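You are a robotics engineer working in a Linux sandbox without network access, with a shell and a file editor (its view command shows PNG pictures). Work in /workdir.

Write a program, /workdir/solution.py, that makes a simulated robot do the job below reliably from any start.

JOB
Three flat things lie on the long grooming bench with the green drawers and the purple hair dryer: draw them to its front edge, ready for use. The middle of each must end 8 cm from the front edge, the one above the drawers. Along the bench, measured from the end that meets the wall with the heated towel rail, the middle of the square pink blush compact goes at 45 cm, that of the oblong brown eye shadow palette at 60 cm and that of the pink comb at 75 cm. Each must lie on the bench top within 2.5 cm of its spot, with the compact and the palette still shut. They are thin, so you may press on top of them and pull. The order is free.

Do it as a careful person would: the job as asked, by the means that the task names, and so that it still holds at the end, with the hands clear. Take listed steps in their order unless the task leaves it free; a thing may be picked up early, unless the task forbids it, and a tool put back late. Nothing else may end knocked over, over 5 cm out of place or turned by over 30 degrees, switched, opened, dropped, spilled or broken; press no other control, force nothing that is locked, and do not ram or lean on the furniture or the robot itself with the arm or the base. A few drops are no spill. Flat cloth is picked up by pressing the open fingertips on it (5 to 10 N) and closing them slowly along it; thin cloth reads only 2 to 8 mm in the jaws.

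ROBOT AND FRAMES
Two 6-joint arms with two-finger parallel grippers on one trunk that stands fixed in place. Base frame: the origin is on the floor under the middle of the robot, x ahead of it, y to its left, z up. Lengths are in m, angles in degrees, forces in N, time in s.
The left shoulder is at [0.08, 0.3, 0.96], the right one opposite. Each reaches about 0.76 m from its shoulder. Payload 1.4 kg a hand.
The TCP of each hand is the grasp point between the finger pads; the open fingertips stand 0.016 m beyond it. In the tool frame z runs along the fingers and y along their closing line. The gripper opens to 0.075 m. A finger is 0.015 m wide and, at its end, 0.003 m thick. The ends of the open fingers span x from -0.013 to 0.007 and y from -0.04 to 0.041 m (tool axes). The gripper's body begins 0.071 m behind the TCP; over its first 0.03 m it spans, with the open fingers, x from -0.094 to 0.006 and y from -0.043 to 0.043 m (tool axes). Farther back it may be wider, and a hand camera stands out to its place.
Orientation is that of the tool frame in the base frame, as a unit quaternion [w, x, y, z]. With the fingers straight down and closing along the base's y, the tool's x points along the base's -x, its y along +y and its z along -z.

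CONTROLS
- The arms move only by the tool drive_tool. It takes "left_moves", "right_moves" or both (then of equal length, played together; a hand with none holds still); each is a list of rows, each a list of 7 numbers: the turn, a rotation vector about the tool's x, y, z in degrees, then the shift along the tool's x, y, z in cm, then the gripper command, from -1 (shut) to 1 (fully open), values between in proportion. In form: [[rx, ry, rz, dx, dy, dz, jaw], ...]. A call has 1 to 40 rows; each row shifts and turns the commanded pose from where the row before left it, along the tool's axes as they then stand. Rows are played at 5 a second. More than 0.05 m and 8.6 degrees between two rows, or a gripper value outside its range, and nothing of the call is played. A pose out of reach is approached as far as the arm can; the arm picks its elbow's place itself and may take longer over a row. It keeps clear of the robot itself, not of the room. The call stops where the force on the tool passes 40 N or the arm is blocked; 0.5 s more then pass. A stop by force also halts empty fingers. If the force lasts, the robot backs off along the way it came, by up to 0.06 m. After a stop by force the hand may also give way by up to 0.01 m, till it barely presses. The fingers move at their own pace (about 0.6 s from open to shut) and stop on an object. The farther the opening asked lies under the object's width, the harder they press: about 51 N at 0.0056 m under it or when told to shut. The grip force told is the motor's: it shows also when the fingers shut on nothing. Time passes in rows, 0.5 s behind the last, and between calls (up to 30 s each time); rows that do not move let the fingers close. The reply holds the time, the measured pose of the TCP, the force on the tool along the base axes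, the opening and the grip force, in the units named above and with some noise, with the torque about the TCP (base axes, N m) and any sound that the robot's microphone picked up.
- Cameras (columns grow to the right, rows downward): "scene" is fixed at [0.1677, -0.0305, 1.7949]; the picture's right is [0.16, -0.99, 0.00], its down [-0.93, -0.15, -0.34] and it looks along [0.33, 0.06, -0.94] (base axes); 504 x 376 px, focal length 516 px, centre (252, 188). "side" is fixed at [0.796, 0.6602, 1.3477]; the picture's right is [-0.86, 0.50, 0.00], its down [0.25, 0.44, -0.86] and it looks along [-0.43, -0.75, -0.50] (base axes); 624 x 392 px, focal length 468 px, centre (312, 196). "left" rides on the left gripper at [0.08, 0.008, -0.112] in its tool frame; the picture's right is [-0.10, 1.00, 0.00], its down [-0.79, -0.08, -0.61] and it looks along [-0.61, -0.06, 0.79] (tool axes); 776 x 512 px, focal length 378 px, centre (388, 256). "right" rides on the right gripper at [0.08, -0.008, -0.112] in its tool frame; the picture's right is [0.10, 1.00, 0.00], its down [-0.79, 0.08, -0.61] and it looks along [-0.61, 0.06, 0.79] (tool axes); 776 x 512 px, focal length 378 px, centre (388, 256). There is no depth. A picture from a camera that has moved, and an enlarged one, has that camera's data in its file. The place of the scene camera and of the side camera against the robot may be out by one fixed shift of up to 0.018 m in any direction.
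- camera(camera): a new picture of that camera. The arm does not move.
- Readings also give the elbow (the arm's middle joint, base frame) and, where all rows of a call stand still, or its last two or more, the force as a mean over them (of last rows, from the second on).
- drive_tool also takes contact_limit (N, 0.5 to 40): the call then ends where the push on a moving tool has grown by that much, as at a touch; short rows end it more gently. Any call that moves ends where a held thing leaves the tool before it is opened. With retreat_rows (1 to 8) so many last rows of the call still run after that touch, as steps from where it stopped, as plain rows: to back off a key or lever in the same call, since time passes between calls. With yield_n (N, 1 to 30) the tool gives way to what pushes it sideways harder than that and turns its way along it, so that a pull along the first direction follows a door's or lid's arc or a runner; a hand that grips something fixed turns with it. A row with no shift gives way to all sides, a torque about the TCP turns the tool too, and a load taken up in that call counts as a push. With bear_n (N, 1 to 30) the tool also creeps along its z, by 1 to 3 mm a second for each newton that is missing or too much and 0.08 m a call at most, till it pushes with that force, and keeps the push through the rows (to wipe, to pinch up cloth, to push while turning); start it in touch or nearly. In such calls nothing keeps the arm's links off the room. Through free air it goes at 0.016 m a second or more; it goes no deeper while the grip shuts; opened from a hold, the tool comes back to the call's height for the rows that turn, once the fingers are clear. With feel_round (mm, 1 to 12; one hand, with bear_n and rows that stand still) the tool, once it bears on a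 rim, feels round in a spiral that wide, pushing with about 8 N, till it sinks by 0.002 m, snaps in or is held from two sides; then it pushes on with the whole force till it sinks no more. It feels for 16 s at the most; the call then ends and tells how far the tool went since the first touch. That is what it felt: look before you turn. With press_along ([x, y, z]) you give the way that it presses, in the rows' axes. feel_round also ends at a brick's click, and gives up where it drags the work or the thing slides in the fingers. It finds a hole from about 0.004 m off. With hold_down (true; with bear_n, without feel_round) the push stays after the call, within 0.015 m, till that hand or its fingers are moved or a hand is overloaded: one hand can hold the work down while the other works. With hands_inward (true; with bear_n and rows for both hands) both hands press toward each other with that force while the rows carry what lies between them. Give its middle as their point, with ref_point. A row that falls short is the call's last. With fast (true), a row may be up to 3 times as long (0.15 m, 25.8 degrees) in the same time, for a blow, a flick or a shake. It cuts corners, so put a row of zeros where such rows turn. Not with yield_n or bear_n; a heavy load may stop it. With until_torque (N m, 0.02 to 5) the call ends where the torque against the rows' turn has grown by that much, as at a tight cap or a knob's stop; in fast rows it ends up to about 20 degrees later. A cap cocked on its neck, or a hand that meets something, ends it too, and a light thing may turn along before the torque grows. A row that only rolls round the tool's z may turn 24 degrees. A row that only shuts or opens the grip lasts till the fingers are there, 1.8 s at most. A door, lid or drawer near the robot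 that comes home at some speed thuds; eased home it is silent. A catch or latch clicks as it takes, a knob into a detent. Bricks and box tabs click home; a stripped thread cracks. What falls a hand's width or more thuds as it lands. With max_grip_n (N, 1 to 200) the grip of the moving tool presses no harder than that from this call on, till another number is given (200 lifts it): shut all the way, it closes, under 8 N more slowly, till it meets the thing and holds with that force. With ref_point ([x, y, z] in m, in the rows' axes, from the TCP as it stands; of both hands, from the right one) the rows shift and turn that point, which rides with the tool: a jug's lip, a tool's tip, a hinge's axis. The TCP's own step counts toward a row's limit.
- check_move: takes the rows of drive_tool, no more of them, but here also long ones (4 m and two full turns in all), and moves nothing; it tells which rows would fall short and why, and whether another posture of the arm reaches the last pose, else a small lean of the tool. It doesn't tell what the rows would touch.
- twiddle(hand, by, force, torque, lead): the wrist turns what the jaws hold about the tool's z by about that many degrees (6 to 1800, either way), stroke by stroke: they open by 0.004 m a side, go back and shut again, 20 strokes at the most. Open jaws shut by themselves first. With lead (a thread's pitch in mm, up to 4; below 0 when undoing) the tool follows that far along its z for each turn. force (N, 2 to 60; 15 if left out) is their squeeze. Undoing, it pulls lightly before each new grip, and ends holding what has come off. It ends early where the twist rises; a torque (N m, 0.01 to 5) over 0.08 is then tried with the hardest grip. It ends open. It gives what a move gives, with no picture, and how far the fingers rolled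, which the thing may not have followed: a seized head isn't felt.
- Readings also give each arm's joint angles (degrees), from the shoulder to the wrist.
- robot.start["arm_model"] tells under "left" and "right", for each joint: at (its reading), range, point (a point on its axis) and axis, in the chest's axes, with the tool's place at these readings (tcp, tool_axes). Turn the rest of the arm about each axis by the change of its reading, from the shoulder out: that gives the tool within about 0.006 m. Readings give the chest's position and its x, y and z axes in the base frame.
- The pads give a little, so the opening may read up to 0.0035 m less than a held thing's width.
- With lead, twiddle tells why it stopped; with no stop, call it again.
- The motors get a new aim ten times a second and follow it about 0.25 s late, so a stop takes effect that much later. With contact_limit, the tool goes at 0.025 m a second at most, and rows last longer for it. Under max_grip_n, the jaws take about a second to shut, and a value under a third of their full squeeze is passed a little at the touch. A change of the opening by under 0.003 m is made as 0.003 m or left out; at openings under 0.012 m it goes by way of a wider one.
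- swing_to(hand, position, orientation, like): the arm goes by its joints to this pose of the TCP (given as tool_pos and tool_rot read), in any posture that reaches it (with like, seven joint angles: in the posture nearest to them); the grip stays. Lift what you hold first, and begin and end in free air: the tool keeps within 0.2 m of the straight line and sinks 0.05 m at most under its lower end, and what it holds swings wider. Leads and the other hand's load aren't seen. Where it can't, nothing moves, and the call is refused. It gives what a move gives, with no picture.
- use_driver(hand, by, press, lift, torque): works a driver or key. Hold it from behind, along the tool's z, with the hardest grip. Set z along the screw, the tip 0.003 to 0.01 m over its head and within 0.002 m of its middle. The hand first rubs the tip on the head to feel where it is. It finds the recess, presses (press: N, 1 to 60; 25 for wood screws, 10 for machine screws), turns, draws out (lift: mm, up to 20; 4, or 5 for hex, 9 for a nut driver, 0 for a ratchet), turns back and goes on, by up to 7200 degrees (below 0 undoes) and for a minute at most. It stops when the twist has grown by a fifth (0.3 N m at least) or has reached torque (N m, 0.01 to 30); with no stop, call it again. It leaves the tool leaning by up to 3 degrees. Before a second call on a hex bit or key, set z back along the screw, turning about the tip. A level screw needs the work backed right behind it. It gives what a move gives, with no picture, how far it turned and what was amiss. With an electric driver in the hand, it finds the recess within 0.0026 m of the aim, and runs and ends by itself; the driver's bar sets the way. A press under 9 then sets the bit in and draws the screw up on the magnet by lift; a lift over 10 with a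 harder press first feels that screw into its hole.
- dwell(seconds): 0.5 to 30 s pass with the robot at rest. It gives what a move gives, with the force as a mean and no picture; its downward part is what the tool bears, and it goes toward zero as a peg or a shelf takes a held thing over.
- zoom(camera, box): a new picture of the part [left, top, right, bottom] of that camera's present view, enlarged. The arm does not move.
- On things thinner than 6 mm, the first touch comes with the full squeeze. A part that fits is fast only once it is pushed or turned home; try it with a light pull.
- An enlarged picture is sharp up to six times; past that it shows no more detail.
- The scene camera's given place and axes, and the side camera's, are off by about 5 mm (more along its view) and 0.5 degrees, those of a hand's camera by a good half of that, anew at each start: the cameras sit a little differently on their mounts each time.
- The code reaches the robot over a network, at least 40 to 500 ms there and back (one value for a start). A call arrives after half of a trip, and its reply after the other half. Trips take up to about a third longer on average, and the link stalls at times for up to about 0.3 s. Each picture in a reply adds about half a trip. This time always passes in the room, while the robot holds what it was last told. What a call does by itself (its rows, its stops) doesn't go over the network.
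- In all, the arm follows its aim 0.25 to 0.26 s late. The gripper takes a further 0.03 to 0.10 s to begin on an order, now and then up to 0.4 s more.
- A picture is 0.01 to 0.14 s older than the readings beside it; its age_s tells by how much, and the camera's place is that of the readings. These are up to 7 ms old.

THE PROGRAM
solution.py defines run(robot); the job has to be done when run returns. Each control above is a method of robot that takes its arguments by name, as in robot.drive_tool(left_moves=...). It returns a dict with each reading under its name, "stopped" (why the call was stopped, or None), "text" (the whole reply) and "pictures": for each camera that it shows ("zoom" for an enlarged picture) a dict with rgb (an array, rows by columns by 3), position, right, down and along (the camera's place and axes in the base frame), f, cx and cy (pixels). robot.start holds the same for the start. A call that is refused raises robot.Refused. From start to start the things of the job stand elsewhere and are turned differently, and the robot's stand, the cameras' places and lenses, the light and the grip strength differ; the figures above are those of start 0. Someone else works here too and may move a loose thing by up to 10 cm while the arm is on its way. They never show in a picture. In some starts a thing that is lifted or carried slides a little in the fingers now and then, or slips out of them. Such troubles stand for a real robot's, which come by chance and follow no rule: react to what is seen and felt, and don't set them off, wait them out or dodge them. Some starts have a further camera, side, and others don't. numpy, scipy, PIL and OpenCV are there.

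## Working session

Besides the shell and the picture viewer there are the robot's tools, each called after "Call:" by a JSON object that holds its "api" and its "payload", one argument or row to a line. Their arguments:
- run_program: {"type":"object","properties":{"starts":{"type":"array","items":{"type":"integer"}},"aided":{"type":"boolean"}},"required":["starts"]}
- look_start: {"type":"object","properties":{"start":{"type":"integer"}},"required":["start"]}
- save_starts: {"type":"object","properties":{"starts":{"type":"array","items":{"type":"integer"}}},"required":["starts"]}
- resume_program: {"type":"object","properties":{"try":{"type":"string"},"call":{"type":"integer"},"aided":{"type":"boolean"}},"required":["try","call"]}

Start 0 reads:
t: 0.0
left_tool_pos: [0.3024, 0.2987, 0.8862]
left_tool_rot: [-0.006, 0.004, 1.0, -0.002]
left_force: [0.0, -0.4, -0.5]
left_moment: [0.01, -0.01, -0.03]
left_width: 0.075
left_gripper_force: 0.0
left_joint angles: [0.2, 7.9, 0.0, 118.2, 54.7, 89.8, -0.2]
left_elbow: [0.1159, 0.3, 1.222]
right_tool_pos: [0.3071, -0.2996, 0.8841]
right_tool_rot: [0.004, 0.003, 1.0, -0.004]
right_force: [-1.3, 0.0, 0.1]
right_moment: [-0.02, -0.01, 0.01]
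right_width: 0.075
right_gripper_force: 0.0
right_joint angles: [0.3, 8.0, 0.0, 118.3, 53.3, 90.4, 0.6]
right_elbow: [0.1168, -0.3001, 1.221]
chest position: [-0.0001, 0.0, 0.9599]
chest axes: [[1.0, 0.0, 0.0], [0.0, 1.0, 0.0], [0.0, 0.0, 1.0]]
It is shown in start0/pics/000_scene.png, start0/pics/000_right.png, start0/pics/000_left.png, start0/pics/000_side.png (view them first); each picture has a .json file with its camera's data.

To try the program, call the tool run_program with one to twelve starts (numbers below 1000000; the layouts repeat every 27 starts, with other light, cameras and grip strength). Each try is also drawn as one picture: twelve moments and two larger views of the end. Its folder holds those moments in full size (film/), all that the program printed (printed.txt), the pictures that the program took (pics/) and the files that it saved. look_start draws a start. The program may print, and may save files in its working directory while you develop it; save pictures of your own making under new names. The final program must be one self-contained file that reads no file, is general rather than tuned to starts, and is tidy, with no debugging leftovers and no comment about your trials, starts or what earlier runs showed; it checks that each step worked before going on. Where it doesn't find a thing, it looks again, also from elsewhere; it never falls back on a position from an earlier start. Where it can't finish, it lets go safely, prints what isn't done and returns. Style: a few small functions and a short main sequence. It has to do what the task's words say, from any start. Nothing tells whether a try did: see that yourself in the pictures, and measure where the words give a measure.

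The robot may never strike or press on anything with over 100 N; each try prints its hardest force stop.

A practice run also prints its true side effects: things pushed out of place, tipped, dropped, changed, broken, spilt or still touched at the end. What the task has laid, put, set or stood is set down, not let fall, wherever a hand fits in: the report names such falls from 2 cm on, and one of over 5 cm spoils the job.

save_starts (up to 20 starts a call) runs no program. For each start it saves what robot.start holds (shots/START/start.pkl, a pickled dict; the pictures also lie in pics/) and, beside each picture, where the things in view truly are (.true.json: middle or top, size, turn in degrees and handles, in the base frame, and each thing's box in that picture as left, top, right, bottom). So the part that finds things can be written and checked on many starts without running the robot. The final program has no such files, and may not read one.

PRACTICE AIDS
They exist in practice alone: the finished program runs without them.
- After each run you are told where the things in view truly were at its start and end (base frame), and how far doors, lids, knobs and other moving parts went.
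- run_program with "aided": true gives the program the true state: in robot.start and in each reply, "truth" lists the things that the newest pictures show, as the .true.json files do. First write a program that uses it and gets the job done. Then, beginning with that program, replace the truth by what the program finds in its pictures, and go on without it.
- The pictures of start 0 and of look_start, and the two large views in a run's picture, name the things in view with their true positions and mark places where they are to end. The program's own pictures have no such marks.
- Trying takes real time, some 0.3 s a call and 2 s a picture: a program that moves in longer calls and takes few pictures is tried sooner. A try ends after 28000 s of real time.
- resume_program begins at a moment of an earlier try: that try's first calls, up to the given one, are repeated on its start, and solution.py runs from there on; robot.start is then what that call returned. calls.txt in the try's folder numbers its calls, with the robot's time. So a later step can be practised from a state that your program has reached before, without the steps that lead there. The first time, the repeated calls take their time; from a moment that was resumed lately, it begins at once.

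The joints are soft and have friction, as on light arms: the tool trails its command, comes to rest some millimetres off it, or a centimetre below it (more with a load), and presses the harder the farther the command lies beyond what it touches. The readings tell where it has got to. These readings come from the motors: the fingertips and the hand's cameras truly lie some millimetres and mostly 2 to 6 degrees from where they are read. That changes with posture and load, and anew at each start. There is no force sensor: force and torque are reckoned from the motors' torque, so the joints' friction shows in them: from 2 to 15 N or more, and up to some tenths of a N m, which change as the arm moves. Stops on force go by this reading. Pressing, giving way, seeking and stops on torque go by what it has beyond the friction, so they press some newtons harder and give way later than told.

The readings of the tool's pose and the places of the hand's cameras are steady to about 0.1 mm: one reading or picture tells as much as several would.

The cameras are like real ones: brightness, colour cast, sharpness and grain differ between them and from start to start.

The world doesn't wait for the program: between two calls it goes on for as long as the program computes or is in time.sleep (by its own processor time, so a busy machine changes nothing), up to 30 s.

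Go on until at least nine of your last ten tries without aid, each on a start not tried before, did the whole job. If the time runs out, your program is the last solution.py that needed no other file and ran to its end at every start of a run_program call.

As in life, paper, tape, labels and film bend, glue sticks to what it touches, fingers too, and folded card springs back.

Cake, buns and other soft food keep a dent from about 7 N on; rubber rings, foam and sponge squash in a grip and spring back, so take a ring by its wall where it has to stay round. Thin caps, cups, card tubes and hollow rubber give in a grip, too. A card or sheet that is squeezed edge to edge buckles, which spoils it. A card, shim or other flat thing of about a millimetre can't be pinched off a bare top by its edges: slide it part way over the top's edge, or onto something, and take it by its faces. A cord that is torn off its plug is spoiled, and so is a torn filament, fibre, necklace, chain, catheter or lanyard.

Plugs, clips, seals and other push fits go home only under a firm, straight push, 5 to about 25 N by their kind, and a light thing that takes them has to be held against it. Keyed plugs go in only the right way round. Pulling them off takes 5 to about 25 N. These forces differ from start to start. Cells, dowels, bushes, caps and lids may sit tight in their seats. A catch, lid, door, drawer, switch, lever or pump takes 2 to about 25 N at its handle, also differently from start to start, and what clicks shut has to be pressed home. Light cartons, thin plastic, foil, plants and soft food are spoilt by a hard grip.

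```bash
cd /workdir; ls -laR . | head -50; cat start0/pics/*.json; nproc; python3 -V
```

```text
.:
total 16
drwxr-xr-x  4 agent agent 4096 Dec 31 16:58 .
drwxr-xr-x 22 root  root  4096 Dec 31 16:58 ..
drwxr-xr-x  2 agent agent 4096 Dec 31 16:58 pics
drwxr-xr-x  3 agent agent 4096 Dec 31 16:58 start0

./pics:
total 8
drwxr-xr-x 2 agent agent 4096 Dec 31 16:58 .
drwxr-xr-x 4 agent agent 4096 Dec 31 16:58 ..

./start0:
total 12
drwxr-xr-x 3 agent agent 4096 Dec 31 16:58 .
drwxr-xr-x 4 agent agent 4096 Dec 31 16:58 ..
drwxr-xr-x 2 agent agent 4096 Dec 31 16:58 pics

./start0/pics:
total 1736
drwxr-xr-x 2 agent agent   4096 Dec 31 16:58 .
drwxr-xr-x 3 agent agent   4096 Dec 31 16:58 ..
-rw-r--r-- 1 agent agent    200 Jan  1  1970 000_left.json
-rw-r--r-- 1 agent agent 514913 Jan  1  1970 000_left.png
-rw-r--r-- 1 agent agent    199 Jan  1  1970 000_right.json
-rw-r--r-- 1 agent agent 482084 Jan  1  1970 000_right.png
-rw-r--r-- 1 agent agent    197 Jan  1  1970 000_scene.json
-rw-r--r-- 1 agent agent 325945 Jan  1  1970 000_scene.png
-rw-r--r-- 1 agent agent    196 Jan  1  1970 000_side.json
-rw-r--r-- 1 agent agent 425153 Jan  1  1970 000_side.png
{"position": [0.2233, 0.3077, 0.9993], "right": [0.1044, 0.9946, -0.0047], "down": [0.7937, -0.0805, 0.6029], "along": [0.5992, -0.0667, -0.7978], "f": 377.9, "cx": 388.0, "cy": 256.0, "age_s": 0.046}{"position": [0.226, -0.3057, 0.9964], "right": [-0.0909, 0.9959, -0.0082], "down": [0.7832, 0.0765, 0.6171], "along": [0.6151, 0.0497, -0.7868], "f": 377.9, "cx": 388.0, "cy": 256.0, "age_s": 0.049}{"position": [0.1677, -0.0305, 1.7949], "right": [0.1628, -0.9867, 0.0], "down": [-0.9285, -0.1532, -0.3384], "along": [0.3339, 0.0551, -0.941], "f": 516.5, "cx": 252.0, "cy": 188.0, "age_s": 0.04}{"position": [0.796, 0.6602, 1.3477], "right":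 [-0.865, 0.5017, 0.0], "down": [0.2524, 0.4352, -0.8642], "along": [-0.4336, -0.7476, -0.5031], "f": 468.2, "cx": 312.0, "cy": 196.0, "age_s": 0.054}2
Python 3.13.15
```

View /workdir/start0/pics/000_scene.png

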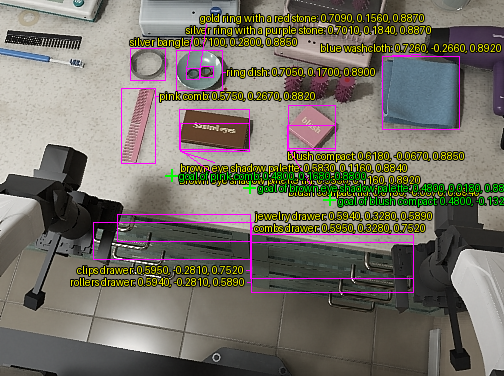

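View /workdir/start0/pics/000_side.png

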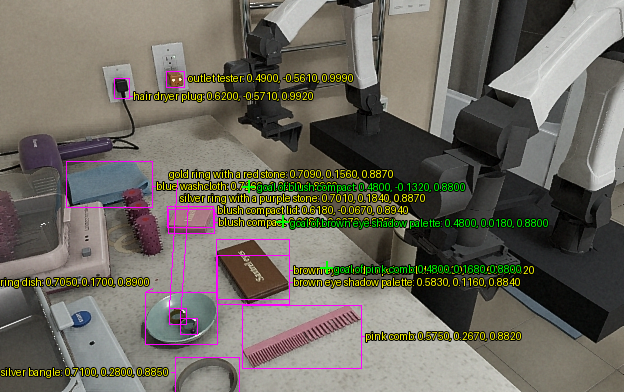

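View /workdir/start0/pics/000_left.png

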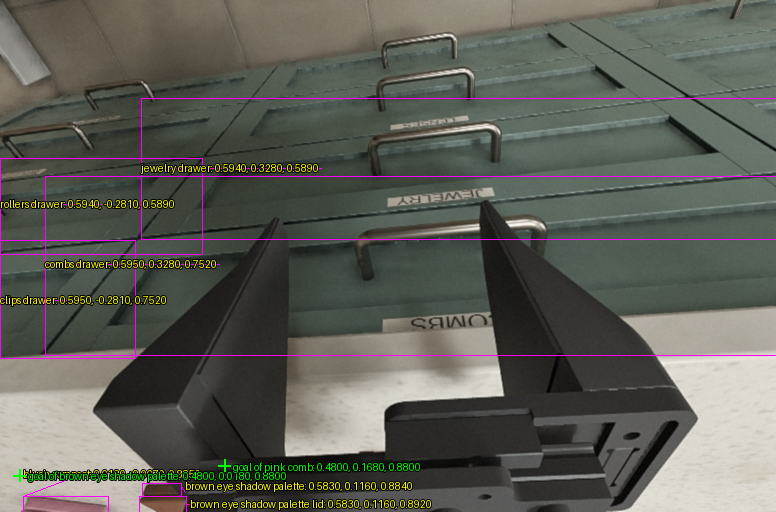

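View /workdir/start0/pics/000_right.png

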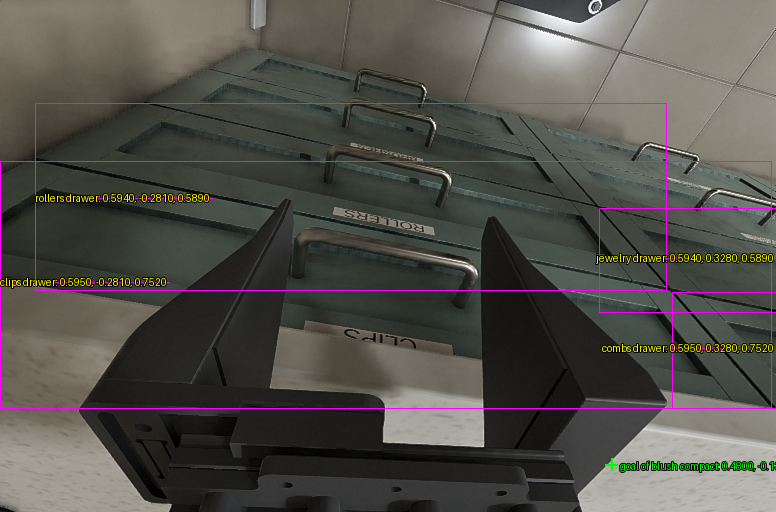

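Call:
{"api": "save_starts", "payload": {
  "starts": [0,1,2,3,4,5,6,7,8,9,10,11,12,13,14,15,16,17,18,19]
}}

```text
shots/0: start.pkl, pics/000_scene.true.json, pics/000_right.true.json, pics/000_left.true.json, pics/000_side.true.json
shots/1: start.pkl, pics/000_scene.true.json, pics/000_right.true.json, pics/000_left.true.json, pics/000_side.true.json
shots/2: start.pkl, pics/000_scene.true.json, pics/000_right.true.json, pics/000_left.true.json, pics/000_side.true.json
shots/3: start.pkl, pics/000_scene.true.json, pics/000_right.true.json, pics/000_left.true.json, pics/000_side.true.json
shots/4: start.pkl, pics/000_scene.true.json, pics/000_right.true.json, pics/000_left.true.json, pics/000_side.true.json
shots/5: start.pkl, pics/000_scene.true.json, pics/000_right.true.json, pics/000_left.true.json, pics/000_side.true.json
shots/6: start.pkl, pics/000_scene.true.json, pics/000_right.true.json, pics/000_left.true.json, pics/000_side.true.json
shots/7: start.pkl, pics/000_scene.true.json, pics/000_right.true.json, pics/000_left.true.json, pics/000_side.true.json
shots/8: start.pkl, pics/000_scene.true.json, pics/000_right.true.json, pics/000_left.true.json, pics/000_side.true.json
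shots/9: start.pkl, pics/000_scene.true.json, pics/000_right.true.json, pics/000_left.true.json, pics/000_side.true.json
shots/10: start.pkl, pics/000_scene.true.json, pics/000_right.true.json, pics/000_left.true.json, pics/000_side.true.json
shots/11: start.pkl, pics/000_scene.true.json, pics/000_right.true.json, pics/000_left.true.json, pics/000_side.true.json
shots/12: start.pkl, pics/000_scene.true.json, pics/000_right.true.json, pics/000_left.true.json, pics/000_side.true.json
shots/13: start.pkl, pics/000_scene.true.json, pics/000_right.true.json, pics/000_left.true.json, pics/000_side.true.json
shots/14: start.pkl, pics/000_scene.true.json, pics/000_right.true.json, pics/000_left.true.json, pics/000_side.true.json
shots/15: start.pkl, pics/000_scene.true.json, pics/000_right.true.json, pics/000_left.true.json, pics/000_side.true.json
shots/16: start.pkl, pics/000_scene.true.json, pics/000_right.true.json, pics/000_left.true.json, pics/000_side.true.json
shots/17: start.pkl, pics/000_scene.true.json, pics/000_right.true.json, pics/000_left.true.json, pics/000_side.true.json
shots/18: start.pkl, pics/000_scene.true.json, pics/000_right.true.json, pics/000_left.true.json, pics/000_side.true.json
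shots/19: start.pkl, pics/000_scene.true.json, pics/000_right.true.json, pics/000_left.true.json, pics/000_side.true.json
```

```bash
cd /workdir; ls shots/1 shots/1/pics; cat shots/0/pics/000_scene.true.json; echo; python3 -c "
import pickle
d=pickle.load(open('shots/0/start.pkl','rb'))
for k,v in d.items():
    if k=='pictures':
        for c,p in v.items(): print(c,{a:(b.shape if hasattr(b,'shape') and b.ndim==3 else b) for a,b in p.items()})
    else: print(k,repr(v))
"
```

```text
shots/1:
pics
start.pkl

shots/1/pics:
000_left.json
000_left.png
000_left.true.json
000_right.json
000_right.png
000_right.true.json
000_scene.json
000_scene.png
000_scene.true.json
000_side.json
000_side.png
000_side.true.json
{"time_s": 0.0, "things": [{"name": "blush compact", "centre": [0.618, -0.067, 0.885], "size": [0.066, 0.066, 0.011], "yaw": -121.0, "tilt": 0, "foot_top_z": [0.88, 0.891], "box": [287, 125, 335, 150]}, {"name": "brown eye shadow palette", "centre": [0.583, 0.116, 0.884], "size": [0.125, 0.066, 0.009], "yaw": -90.0, "tilt": 0, "foot_top_z": [0.88, 0.889], "box": [180, 123, 249, 151]}, {"name": "pink comb", "centre": [0.575, 0.267, 0.882], "size": [0.16, 0.031, 0.004], "yaw": -180.0, "tilt": 0, "foot_top_z": [0.88, 0.884], "box": [121, 88, 155, 163]}, {"name": "clips drawer", "centre": [0.595, -0.281, 0.752], "handles": [[0.388, -0.281, 0.773]], "moves": "slides", "axis": [-1.0, 0.0, 0.0], "now": 0.0, "shut_open": [0.0, 0.39], "box": [250, 234, 413, 278]}, {"name": "combs drawer", "centre": [0.595, 0.328, 0.752], "handles": [[0.388, 0.328, 0.773]], "moves": "slides", "axis": [-1.0, 0.0, 0.0], "now": 0.0, "shut_open": [0.0, 0.39], "box": [117, 214, 250, 241]}, {"name": "brown eye shadow palette lid", "centre": [0.583, 0.116, 0.892], "handles": [[0.55, 0.116, 0.892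]], "moves": "turns", "axis": [0.0, 1.0, 0.0], "pivot": [0.616, 0.116, 0.889], "now": -0.0, "shut_open": [0.0, 125.0], "box": [179, 109, 249, 149]}, {"name": "outlet tester", "centre": [0.49, -0.561, 0.999], "size": [0.034, 0.032, 0.045], "yaw": -180.0, "tilt": 90, "foot_top_z": [0.983, 1.015]}, {"name": "blush compact lid", "centre": [0.618, -0.067, 0.894], "handles": [[0.59, -0.05, 0.894]], "moves": "turns", "axis": [0.52, 0.85, 0.0], "pivot": [0.646, -0.084, 0.891], "now": -0.0, "shut_open": [0.0, 125.0], "box": [288, 105, 335, 148]}, {"name": "silver bangle", "centre": [0.71, 0.28, 0.885], "size": [0.072, 0.071, 0.011], "yaw": 180.0, "tilt": 0, "foot_top_z": [0.88, 0.891], "box": [130, 48, 165, 80]}, {"name": "rollers drawer", "centre": [0.594, -0.281, 0.589], "handles": [[0.388, -0.281, 0.611]], "moves": "slides", "axis": [-1.0, 0.0, 0.0], "now": 0.0, "shut_open": [0.0, 0.39], "box": [251, 242, 413, 292]}, {"name": "silver ring with a purple stone", "centre": [0.701, 0.184, 0.887], "size": [0.022, 0.027, 0.007], "yaw": -170.0, "tilt": 0, "foot_top_z": [0.884, 0.891], "box": [186, 68, 199, 79]}, {"name": "jewelry drawer", "centre": [0.594, 0.328, 0.589], "handles": [[0.388, 0.328, 0.611]], "moves": "slides", "axis": [-1.0, 0.0, 0.0], "now": 0.0, "shut_open": [0.0, 0.39], "box": [93, 222, 251, 259]}, {"name": "blue washcloth", "centre": [0.726, -0.266, 0.892], "corners": [[0.659, -0.336, 0.891], [0.792, -0.341, 0.885], [0.796, -0.201, 0.883], [0.655, -0.204, 0.883]], "top_z": 0.911, "own_corners": [[0.796, -0.201, 0.883], [0.787, -0.195, 0.888], [0.781, -0.189, 0.894], [0.794, -0.211, 0.899]], "lies_open": 0.28, "box": [382, 56, 459, 129]}, {"name": "ring dish", "centre": [0.705, 0.17, 0.89], "size": [0.092, 0.09, 0.02], "yaw": -180.0, "tilt": 0, "foot_top_z": [0.88,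 0.9], "box": [176, 50, 222, 90]}, {"name": "hair dryer plug", "centre": [0.62, -0.571, 0.992], "size": [0.028, 0.045, 0.026], "yaw": -180.0, "tilt": 90, "foot_top_z": [0.97, 1.015]}, {"name": "gold ring with a red stone", "centre": [0.709, 0.156, 0.887], "size": [0.022, 0.027, 0.007], "yaw": -10.0, "tilt": 0, "foot_top_z": [0.884, 0.891], "box": [200, 66, 213, 77]}]}
stopped None
text 't: 0.0\nleft_tool_pos: [0.3024, 0.2987, 0.8862]\nleft_tool_rot: [-0.006, 0.004, 1.0, -0.002]\nleft_force: [0.0, -0.4, -0.5]\nleft_moment: [0.01, -0.01, -0.03]\nleft_width: 0.075\nleft_gripper_force: 0.0\nleft_joint angles: [0.2, 7.9, 0.0, 118.2, 54.7, 89.8, -0.2]\nleft_elbow: [0.1159, 0.3, 1.222]\nright_tool_pos: [0.3071, -0.2996, 0.8841]\nright_tool_rot: [0.004, 0.003, 1.0, -0.004]\nright_force: [-1.3, 0.0, 0.1]\nright_moment: [-0.02, -0.01, 0.01]\nright_width: 0.075\nright_gripper_force: 0.0\nright_joint angles: [0.3, 8.0, 0.0, 118.3, 53.3, 90.4, 0.6]\nright_elbow: [0.1168, -0.3001, 1.221]\nchest position: [-0.0001, 0.0, 0.9599]\nchest axes: [[1.0, 0.0, 0.0], [0.0, 1.0, 0.0], [0.0, 0.0, 1.0]]'
t 0.0
left_tool_pos [0.3024, 0.2987, 0.8862]
left_tool_rot [-0.006, 0.004, 1.0, -0.002]
left_force [0.0, -0.4, -0.5]
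left_moment [0.01, -0.01, -0.03]
left_width 0.075
left_gripper_force 0.0
left_joint angles [0.2, 7.9, 0.0, 118.2, 54.7, 89.8, -0.2]
left_elbow [0.1159, 0.3, 1.222]
right_tool_pos [0.3071, -0.2996, 0.8841]
right_tool_rot [0.004, 0.003, 1.0, -0.004]
right_force [-1.3, 0.0, 0.1]
right_moment [-0.02, -0.01, 0.01]
right_width 0.075
right_gripper_force 0.0
right_joint angles [0.3, 8.0, 0.0, 118.3, 53.3, 90.4, 0.6]
right_elbow [0.1168, -0.3001, 1.221]
chest position [-0.0001, 0.0, 0.9599]
chest axes [[1.0, 0.0, 0.0], [0.0, 1.0, 0.0], [0.0, 0.0, 1.0]]
scene {'position': array([ 0.1677, -0.0305,  1.7949]), 'right': array([ 0.1628, -0.9867,  0.    ]), 'down': array([-0.9285, -0.1532, -0.3384]), 'along': array([ 0.3339,  0.0551, -0.941 ]), 'f': 516.5, 'cx': 252.0, 'cy': 188.0, 'age_s': 0.04, 'rgb': (376, 504, 3)}
right {'position': array([ 0.226 , -0.3057,  0.9964]), 'right': array([-0.0909,  0.9959, -0.0082]), 'down': array([0.7832, 0.0765, 0.6171]), 'along': array([ 0.6151,  0.0497, -0.7868]), 'f': 377.9, 'cx': 388.0, 'cy': 256.0, 'age_s': 0.049, 'rgb': (512, 776, 3)}
left {'position': array([0.2233, 0.3077, 0.9993]), 'right': array([ 0.1044,  0.9946, -0.0047]), 'down': array([ 0.7937, -0.0805,  0.6029]), 'along': array([ 0.5992, -0.0667, -0.7978]), 'f': 377.9, 'cx': 388.0, 'cy': 256.0, 'age_s': 0.046, 'rgb': (512, 776, 3)}
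side {'position': array([0.796 , 0.6602, 1.3477]), 'right': array([-0.865 ,  0.5017,  0.    ]), 'down': array([ 0.2524,  0.4352, -0.8642]), 'along': array([-0.4336, -0.7476, -0.5031]), 'f': 468.2, 'cx': 312.0, 'cy': 196.0, 'age_s': 0.054, 'rgb': (392, 624, 3)}
arm_model {'left': {'at': [0.21, 7.87, 0.0, 118.15, 54.71, 89.77, -0.17], 'range': [[-148.0, 173.0], [-88.0, 118.0], [0.0, 0.0], [2.0, 175.0], [-88.0, 88.0], [2.0, 178.0], [-118.0, 118.0]], 'point': [[0.06, 0.3, -0.0409], [0.08, 0.2999, 0.0], [0.08, 0.2999, 0.0], [0.1161, 0.2998, 0.2615], [0.3496, 0.2989, 0.166], [0.3881, 0.2988, 0.0915], [0.3482, 0.2988, 0.0567]], 'axis': [[0.0, 0.0, -1.0], [0.0037, 1.0, 0.0], [0.0, 0.0, 0.0], [0.0037, 1.0, 0.0], [0.0037, 1.0, 0.0], [0.9999, -0.0037, -0.0129], [0.0129, 0.0039, 0.9999]], 'slides': [False, False, False, False, False, False, False], 'tcp': [0.3025, 0.2986, -0.0738], 'tool_axes': [[-0.9999, 0.0067, 0.0129], [0.0067, 1.0, -0.004], [-0.0129, -0.0039, -0.9999]]}, 'right': {'at': [0.27, 7.97, 0.0, 118.33, 53.33, 90.43, 0.61], 'range': [[-148.0, 173.0], [-88.0, 118.0], [0.0, 0.0], [2.0, 175.0], [-88.0, 88.0], [2.0, 178.0], [-118.0, 118.0]], 'point': [[0.06, -0.3, -0.0409], [0.08, -0.2999, 0.0], [0.08, -0.2999, 0.0], [0.1166, -0.2997, 0.2615], [0.3496, -0.2986, 0.1648], [0.3895, -0.2985, 0.091], [0.3503, -0.2989, 0.0555]], 'axis': [[0.0, 0.0, 1.0], [-0.0046, 1.0, 0.0], [0.0, 0.0, 0.0], [-0.0046, 1.0, 0.0], [-0.0046, 1.0, 0.0], [-1.0, -0.0046, -0.0064], [0.0065, -0.0075, -1.0]], 'slides': [False, False, False, False, False, False, False], 'tcp': [0.3071, -0.2996, -0.0758], 'tool_axes': [[-1.0, 0.0059, -0.0065], [0.006, 1.0, -0.0075], [0.0065, -0.0075, -1.0]]}}
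```

View /workdir/shots/0/pics/000_scene.png

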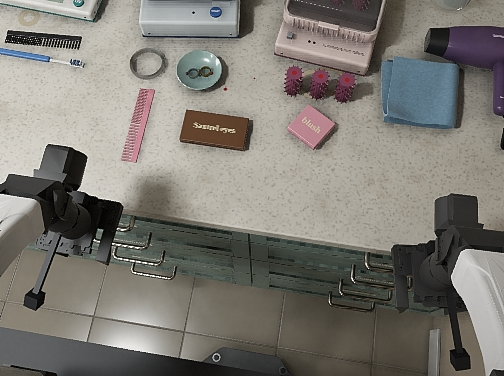

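Call:
{"api": "save_starts", "payload": {
  "starts": [20,21,22,23,24,25,26,27,28,29,30,31,32,33,34,35,36,37,38,39]
}}

```text
shots/20: start.pkl, pics/000_scene.true.json, pics/000_right.true.json, pics/000_left.true.json, pics/000_side.true.json
shots/21: start.pkl, pics/000_scene.true.json, pics/000_right.true.json, pics/000_left.true.json, pics/000_side.true.json
shots/22: start.pkl, pics/000_scene.true.json, pics/000_right.true.json, pics/000_left.true.json, pics/000_side.true.json
shots/23: start.pkl, pics/000_scene.true.json, pics/000_right.true.json, pics/000_left.true.json, pics/000_side.true.json
shots/24: start.pkl, pics/000_scene.true.json, pics/000_right.true.json, pics/000_left.true.json, pics/000_side.true.json
shots/25: start.pkl, pics/000_scene.true.json, pics/000_right.true.json, pics/000_left.true.json, pics/000_side.true.json
shots/26: start.pkl, pics/000_scene.true.json, pics/000_right.true.json, pics/000_left.true.json, pics/000_side.true.json
shots/27: start.pkl, pics/000_scene.true.json, pics/000_right.true.json, pics/000_left.true.json, pics/000_side.true.json
shots/28: start.pkl, pics/000_scene.true.json, pics/000_right.true.json, pics/000_left.true.json, pics/000_side.true.json
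shots/29: start.pkl, pics/000_scene.true.json, pics/000_right.true.json, pics/000_left.true.json, pics/000_side.true.json
shots/30: start.pkl, pics/000_scene.true.json, pics/000_right.true.json, pics/000_left.true.json, pics/000_side.true.json
shots/31: start.pkl, pics/000_scene.true.json, pics/000_right.true.json, pics/000_left.true.json, pics/000_side.true.json
shots/32: start.pkl, pics/000_scene.true.json, pics/000_right.true.json, pics/000_left.true.json, pics/000_side.true.json
shots/33: start.pkl, pics/000_scene.true.json, pics/000_right.true.json, pics/000_left.true.json, pics/000_side.true.json
shots/34: start.pkl, pics/000_scene.true.json, pics/000_right.true.json, pics/000_left.true.json, pics/000_side.true.json
shots/35: start.pkl, pics/000_scene.true.json, pics/000_right.true.json, pics/000_left.true.json, pics/000_side.true.json
shots/36: start.pkl, pics/000_scene.true.json, pics/000_right.true.json, pics/000_left.true.json, pics/000_side.true.json
shots/37: start.pkl, pics/000_scene.true.json, pics/000_right.true.json, pics/000_left.true.json, pics/000_side.true.json
shots/38: start.pkl, pics/000_scene.true.json, pics/000_right.true.json, pics/000_left.true.json, pics/000_side.true.json
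shots/39: start.pkl, pics/000_scene.true.json, pics/000_right.true.json, pics/000_left.true.json, pics/000_side.true.json
```

```bash
cd /workdir; cat > tab.py <<'E'
import pickle,json,glob,numpy as np,os
for s in sorted(int(x) for x in os.listdir('shots')):
    d=pickle.load(open(f'shots/{s}/start.pkl','rb'))
    T={}
    for f in glob.glob(f'shots/{s}/pics/*.true.json'):
        for t in json.load(open(f))['things']: T[t['name']]=t
    def g(n):
        t=T.get(n)
        return 'none' if t is None else f"{t['centre'][0]:.3f},{t['centre'][1]:6.3f},{t['centre'][2]:.3f} {t.get('yaw',0):6.1f}"
    sc=d['pictures']['scene']
    cd=T.get('clips drawer',{})
    print(s,'|',g('blush compact'),'|',g('brown eye shadow palette'),'|',g('pink comb'),'|',cd.get('handles'),cd.get('axis'),'side' in d['pictures'],sc['position'],sc['along'],sc['f'],sc['rgb'].shape[:2])
E
python3 tab.py
```

```text
0 | 0.618,-0.067,0.885 -121.0 | 0.583, 0.116,0.884  -90.0 | 0.575, 0.267,0.882 -180.0 | [[0.388, -0.281, 0.773]] [-1.0, 0.0, 0.0] True [ 0.1677 -0.0305  1.7949] [ 0.3339  0.0551 -0.941 ] 516.5 (376, 504)
1 | 0.551,-0.072,0.885  -52.0 | 0.609, 0.116,0.884  -90.0 | 0.543, 0.307,0.882 -180.0 | [[0.388, -0.281, 0.773]] [-1.0, 0.0, 0.0] True [0.4196 0.1203 1.848 ] [ 8.000e-04 -9.360e-02 -9.956e-01] 500.4 (376, 504)
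2 | 0.527,-0.152,0.885  -57.0 | 0.530,-0.011,0.884  -90.0 | 0.499, 0.226,0.882 -180.0 | [[0.338, -0.331, 0.773]] [-1.0, 0.0, 0.0] True [0.3512 0.0629 1.8085] [ 0.0074 -0.104  -0.9946] 516.5 (376, 504)
3 | 0.589,-0.181,0.885  101.0 | 0.607, 0.044,0.884  -90.0 | 0.541, 0.270,0.882 -180.0 | [[0.388, -0.281, 0.773]] [-1.0, 0.0, 0.0] True [ 0.3997 -0.1135  1.8252] [ 0.0364  0.146  -0.9886] 516.5 (376, 504)
4 | 0.559,-0.127,0.885  -37.0 | 0.611, 0.087,0.884  -90.0 | 0.582, 0.330,0.882 -180.0 | [[0.388, -0.281, 0.773]] [-1.0, 0.0, 0.0] True [0.4767 0.0884 1.8726] [-0.0625  0.0011 -0.998 ] 516.5 (376, 504)
5 | 0.554,-0.161,0.885   44.0 | 0.580, 0.082,0.884  -90.0 | 0.535, 0.257,0.882 -180.0 | [[0.388, -0.281, 0.773]] [-1.0, 0.0, 0.0] True [0.2357 0.2187 1.7727] [ 0.2293 -0.2359 -0.9443] 516.5 (376, 504)
6 | 0.609,-0.044,0.885    7.0 | 0.600, 0.119,0.884  -90.0 | 0.552, 0.263,0.882 -180.0 | [[0.388, -0.281, 0.773]] [-1.0, 0.0, 0.0] True [ 0.6375 -0.2076  1.7804] [-0.2861  0.2848 -0.9149] 516.5 (376, 504)
7 | 0.523,-0.152,0.885  162.0 | 0.542, 0.070,0.884  -90.0 | 0.494, 0.281,0.882 -180.0 | [[0.338, -0.331, 0.773]] [-1.0, 0.0, 0.0] True [ 0.4857 -0.2821  1.7888] [-0.1595  0.3131 -0.9362] 516.5 (376, 504)
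8 | 0.592,-0.239,0.885  134.0 | 0.596,-0.073,0.884  -90.0 | 0.537, 0.222,0.882 -180.0 | [[0.388, -0.331, 0.773]] [-1.0, 0.0, 0.0] True [0.4329 0.2074 1.7971] [-0.0272 -0.2724 -0.9618] 445.6 (376, 504)
9 | 0.561,-0.104,0.885   69.0 | 0.593, 0.067,0.884  -90.0 | 0.562, 0.184,0.882 -180.0 | [[0.388, -0.331, 0.773]] [-1.0, 0.0, 0.0] True [ 0.4495 -0.178   1.8033] [-0.0683  0.2272 -0.9715] 516.5 (376, 504)
10 | 0.573,-0.167,0.885  118.0 | 0.594,-0.031,0.884  -90.0 | 0.550, 0.228,0.882 -180.0 | [[0.388, -0.381, 0.773]] [-1.0, 0.0, 0.0] True [ 0.2143 -0.1919  1.7651] [ 0.2216  0.187  -0.957 ] 492.6 (376, 504)
11 | 0.606,-0.072,0.885  118.0 | 0.598, 0.054,0.884  -90.0 | 0.524, 0.349,0.882 -180.0 | [[0.388, -0.281, 0.773]] [-1.0, 0.0, 0.0] True [ 0.2228 -0.0408  1.8278] [ 0.2259  0.0864 -0.9703] 508.5 (376, 504)
12 | 0.551,-0.051,0.885  155.0 | 0.549, 0.096,0.884  -90.0 | 0.504, 0.345,0.882 -180.0 | [[0.338, -0.281, 0.773]] [-1.0, 0.0, 0.0] True [ 0.3759 -0.0781  1.868 ] [-0.013   0.1497 -0.9886] 516.5 (376, 504)
13 | 0.590,-0.092,0.885   20.0 | 0.585, 0.069,0.884  -90.0 | 0.575, 0.276,0.882 -180.0 | [[0.388, -0.281, 0.773]] [-1.0, 0.0, 0.0] True [0.2281 0.0583 1.8239] [ 0.2482 -0.0702 -0.9662] 516.5 (376, 504)
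14 | 0.516,-0.226,0.885   85.0 | 0.536,-0.005,0.884  -90.0 | 0.514, 0.225,0.882 -180.0 | [[0.338, -0.381, 0.773]] [-1.0, 0.0, 0.0] True [ 0.1284 -0.0321  1.7685] [ 0.3245  0.0318 -0.9454] 516.5 (376, 504)
15 | 0.530,-0.220,0.885  -57.0 | 0.542,-0.023,0.884  -90.0 | 0.507, 0.256,0.882 -180.0 | [[0.338, -0.331, 0.773]] [-1.0, 0.0, 0.0] True [0.2348 0.1359 1.8088] [ 0.1986 -0.1971 -0.9601] 419.4 (376, 504)
16 | 0.533,-0.081,0.885  -56.0 | 0.529, 0.043,0.884  -90.0 | 0.487, 0.351,0.882 -180.0 | [[0.338, -0.281, 0.773]] [-1.0, 0.0, 0.0] True [0.3356 0.1094 1.8674] [ 0.0338 -0.0858 -0.9957] 516.5 (376, 504)
17 | 0.566,-0.082,0.885 -157.0 | 0.587, 0.070,0.884  -90.0 | 0.539, 0.350,0.882 -180.0 | [[0.388, -0.281, 0.773]] [-1.0, 0.0, 0.0] True [ 0.3975 -0.0616  1.8684] [ 0.0172  0.1288 -0.9915] 496.0 (376, 504)
18 | 0.556,-0.153,0.885  132.0 | 0.586, 0.051,0.884  -90.0 | 0.573, 0.325,0.882 -180.0 | [[0.388, -0.281, 0.773]] [-1.0, 0.0, 0.0] True [0.47   0.2818 1.8306] [-0.0676 -0.2418 -0.968 ] 403.6 (376, 504)
19 | 0.550,-0.099,0.885    8.0 | 0.601, 0.060,0.884  -90.0 | 0.578, 0.254,0.882 -180.0 | [[0.388, -0.331, 0.773]] [-1.0, 0.0, 0.0] True [0.2505 0.1638 1.7973] [ 0.2208 -0.2146 -0.9514] 516.5 (376, 504)
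20 | 0.542,-0.243,0.885   89.0 | 0.555, 0.011,0.884  -90.0 | 0.519, 0.213,0.882 -180.0 | [[0.338, -0.381, 0.773]] [-1.0, 0.0, 0.0] True [ 0.363  -0.2239  1.7759] [ 0.0282  0.238  -0.9709] 516.5 (376, 504)
21 | 0.610,-0.125,0.885 -141.0 | 0.579, 0.066,0.884  -90.0 | 0.549, 0.227,0.882 -180.0 | [[0.388, -0.331, 0.773]] [-1.0, 0.0, 0.0] True [0.348  0.0316 1.8183] [ 0.0983 -0.0759 -0.9923] 463.6 (376, 504)
22 | 0.561,-0.116,0.885  147.0 | 0.556, 0.098,0.884  -90.0 | 0.494, 0.345,0.882 -180.0 | [[0.338, -0.281, 0.773]] [-1.0, 0.0, 0.0] True [ 0.2618 -0.2711  1.7985] [ 0.1485  0.3341 -0.9308] 516.5 (376, 504)
23 | 0.602,-0.044,0.885 -141.0 | 0.601, 0.094,0.884  -90.0 | 0.525, 0.352,0.882 -180.0 | [[0.388, -0.281, 0.773]] [-1.0, 0.0, 0.0] True [0.4617 0.2898 1.8235] [-0.043  -0.2504 -0.9672] 404.6 (376, 504)
24 | 0.534,-0.165,0.885  -81.0 | 0.528, 0.103,0.884  -90.0 | 0.477, 0.271,0.882 -180.0 | [[0.338, -0.281, 0.773]] [-1.0, 0.0, 0.0] True [ 0.3522 -0.1716  1.8135] [ 0.0306  0.2254 -0.9738] 516.5 (376, 504)
25 | 0.516,-0.168,0.885  -78.0 | 0.549, 0.025,0.884  -90.0 | 0.481, 0.135,0.882 -180.0 | [[0.338, -0.381, 0.773]] [-1.0, 0.0, 0.0] True [0.1963 0.0332 1.7846] [ 0.206  -0.1385 -0.9687] 480.3 (376, 504)
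26 | 0.581,-0.154,0.885  -32.0 | 0.578, 0.066,0.884  -90.0 | 0.539, 0.301,0.882 -180.0 | [[0.388, -0.331, 0.773]] [-1.0, 0.0, 0.0] True [0.1819 0.1475 1.8043] [ 0.2977 -0.1773 -0.9381] 460.4 (376, 504)
27 | 0.618,-0.067,0.885 -121.0 | 0.583, 0.116,0.884  -90.0 | 0.575, 0.267,0.882 -180.0 | [[0.388, -0.281, 0.773]] [-1.0, 0.0, 0.0] True [0.2313 0.1239 1.8048] [ 0.2574 -0.1484 -0.9549] 489.0 (376, 504)
28 | 0.551,-0.072,0.885  -52.0 | 0.609, 0.116,0.884  -90.0 | 0.543, 0.307,0.882 -180.0 | [[0.388, -0.281, 0.773]] [-1.0, 0.0, 0.0] True [0.4875 0.2076 1.8306] [-0.0907 -0.1776 -0.9799] 394.8 (376, 504)
29 | 0.527,-0.152,0.885  -57.0 | 0.530,-0.011,0.884  -90.0 | 0.499, 0.226,0.882 -180.0 | [[0.338, -0.331, 0.773]] [-1.0, 0.0, 0.0] True [0.1143 0.1166 1.7539] [ 0.3452 -0.1871 -0.9197] 483.5 (376, 504)
30 | 0.589,-0.181,0.885  101.0 | 0.607, 0.044,0.884  -90.0 | 0.541, 0.270,0.882 -180.0 | [[0.388, -0.281, 0.773]] [-1.0, 0.0, 0.0] True [0.4736 0.2388 1.7977] [-0.0682 -0.2479 -0.9664] 420.6 (376, 504)
31 | 0.559,-0.127,0.885  -37.0 | 0.611, 0.087,0.884  -90.0 | 0.582, 0.330,0.882 -180.0 | [[0.388, -0.281, 0.773]] [-1.0, 0.0, 0.0] True [ 0.1929 -0.1345  1.821 ] [ 0.2754  0.2278 -0.934 ] 382.7 (376, 504)
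32 | 0.554,-0.161,0.885   44.0 | 0.580, 0.082,0.884  -90.0 | 0.535, 0.257,0.882 -180.0 | [[0.388, -0.281, 0.773]] [-1.0, 0.0, 0.0] True [ 4.8660e-01 -9.0000e-04  1.8251e+00] [-0.0981  0.0618 -0.9933] 516.5 (376, 504)
33 | 0.609,-0.044,0.885    7.0 | 0.600, 0.119,0.884  -90.0 | 0.552, 0.263,0.882 -180.0 | [[0.388, -0.281, 0.773]] [-1.0, 0.0, 0.0] True [0.3645 0.078  1.8252] [ 0.0569 -0.0767 -0.9954] 516.5 (376, 504)
34 | 0.523,-0.152,0.885  162.0 | 0.542, 0.070,0.884  -90.0 | 0.494, 0.281,0.882 -180.0 | [[0.338, -0.331, 0.773]] [-1.0, 0.0, 0.0] True [ 0.1882 -0.1422  1.8104] [ 0.2106  0.1502 -0.966 ] 467.6 (376, 504)
35 | 0.592,-0.239,0.885  134.0 | 0.596,-0.073,0.884  -90.0 | 0.537, 0.222,0.882 -180.0 | [[0.388, -0.331, 0.773]] [-1.0, 0.0, 0.0] True [0.3193 0.2567 1.7724] [ 0.1453 -0.3846 -0.9116] 436.6 (376, 504)
36 | 0.561,-0.104,0.885   69.0 | 0.593, 0.067,0.884  -90.0 | 0.562, 0.184,0.882 -180.0 | [[0.388, -0.331, 0.773]] [-1.0, 0.0, 0.0] True [ 0.2158 -0.0125  1.791 ] [ 0.2535 -0.0465 -0.9662] 516.5 (376, 504)
37 | 0.573,-0.167,0.885  118.0 | 0.594,-0.031,0.884  -90.0 | 0.550, 0.228,0.882 -180.0 | [[0.388, -0.381, 0.773]] [-1.0, 0.0, 0.0] True [ 0.5468 -0.0362  1.8113] [-0.1776  0.0222 -0.9839] 516.5 (376, 504)
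38 | 0.606,-0.072,0.885  118.0 | 0.598, 0.054,0.884  -90.0 | 0.524, 0.349,0.882 -180.0 | [[0.388, -0.281, 0.773]] [-1.0, 0.0, 0.0] True [ 0.2903 -0.1824  1.8176] [ 0.1514  0.2357 -0.96  ] 480.3 (376, 504)
39 | 0.551,-0.051,0.885  155.0 | 0.549, 0.096,0.884  -90.0 | 0.504, 0.345,0.882 -180.0 | [[0.338, -0.281, 0.773]] [-1.0, 0.0, 0.0] True [0.3988 0.4604 2.1435] [-0.0229 -0.3138 -0.9492] 516.5 (376, 504)
```

```bash
cd /workdir; mkdir -p view; cat > mont.py <<'E'
import pickle,sys,numpy as np,cv2
cam=sys.argv[1]; ss=[int(x) for x in sys.argv[3:]]
ims=[]
for s in ss:
    d=pickle.load(open(f'shots/{s}/start.pkl','rb'))
    im=d['pictures'][cam]['rgb'][:,:,::-1].copy()
    cv2.putText(im,str(s),(5,25),0,0.8,(0,255,255),2)
    ims.append(im)
n=3
while len(ims)%n: ims.append(ims[0]*0)
cv2.imwrite(sys.argv[2],np.vstack([np.hstack(ims[i:i+n]) for i in range(0,len(ims),n)]))
E
python3 mont.py scene view/a.png 1 2 3 4 5 6 7 8 9; python3 mont.py scene view/b.png 10 14 15 18 20 25 31 35 39;  python3 mont.py side view/c.png 0 1 2 3 4 5 6 7 8
```

```text
(no output)
```

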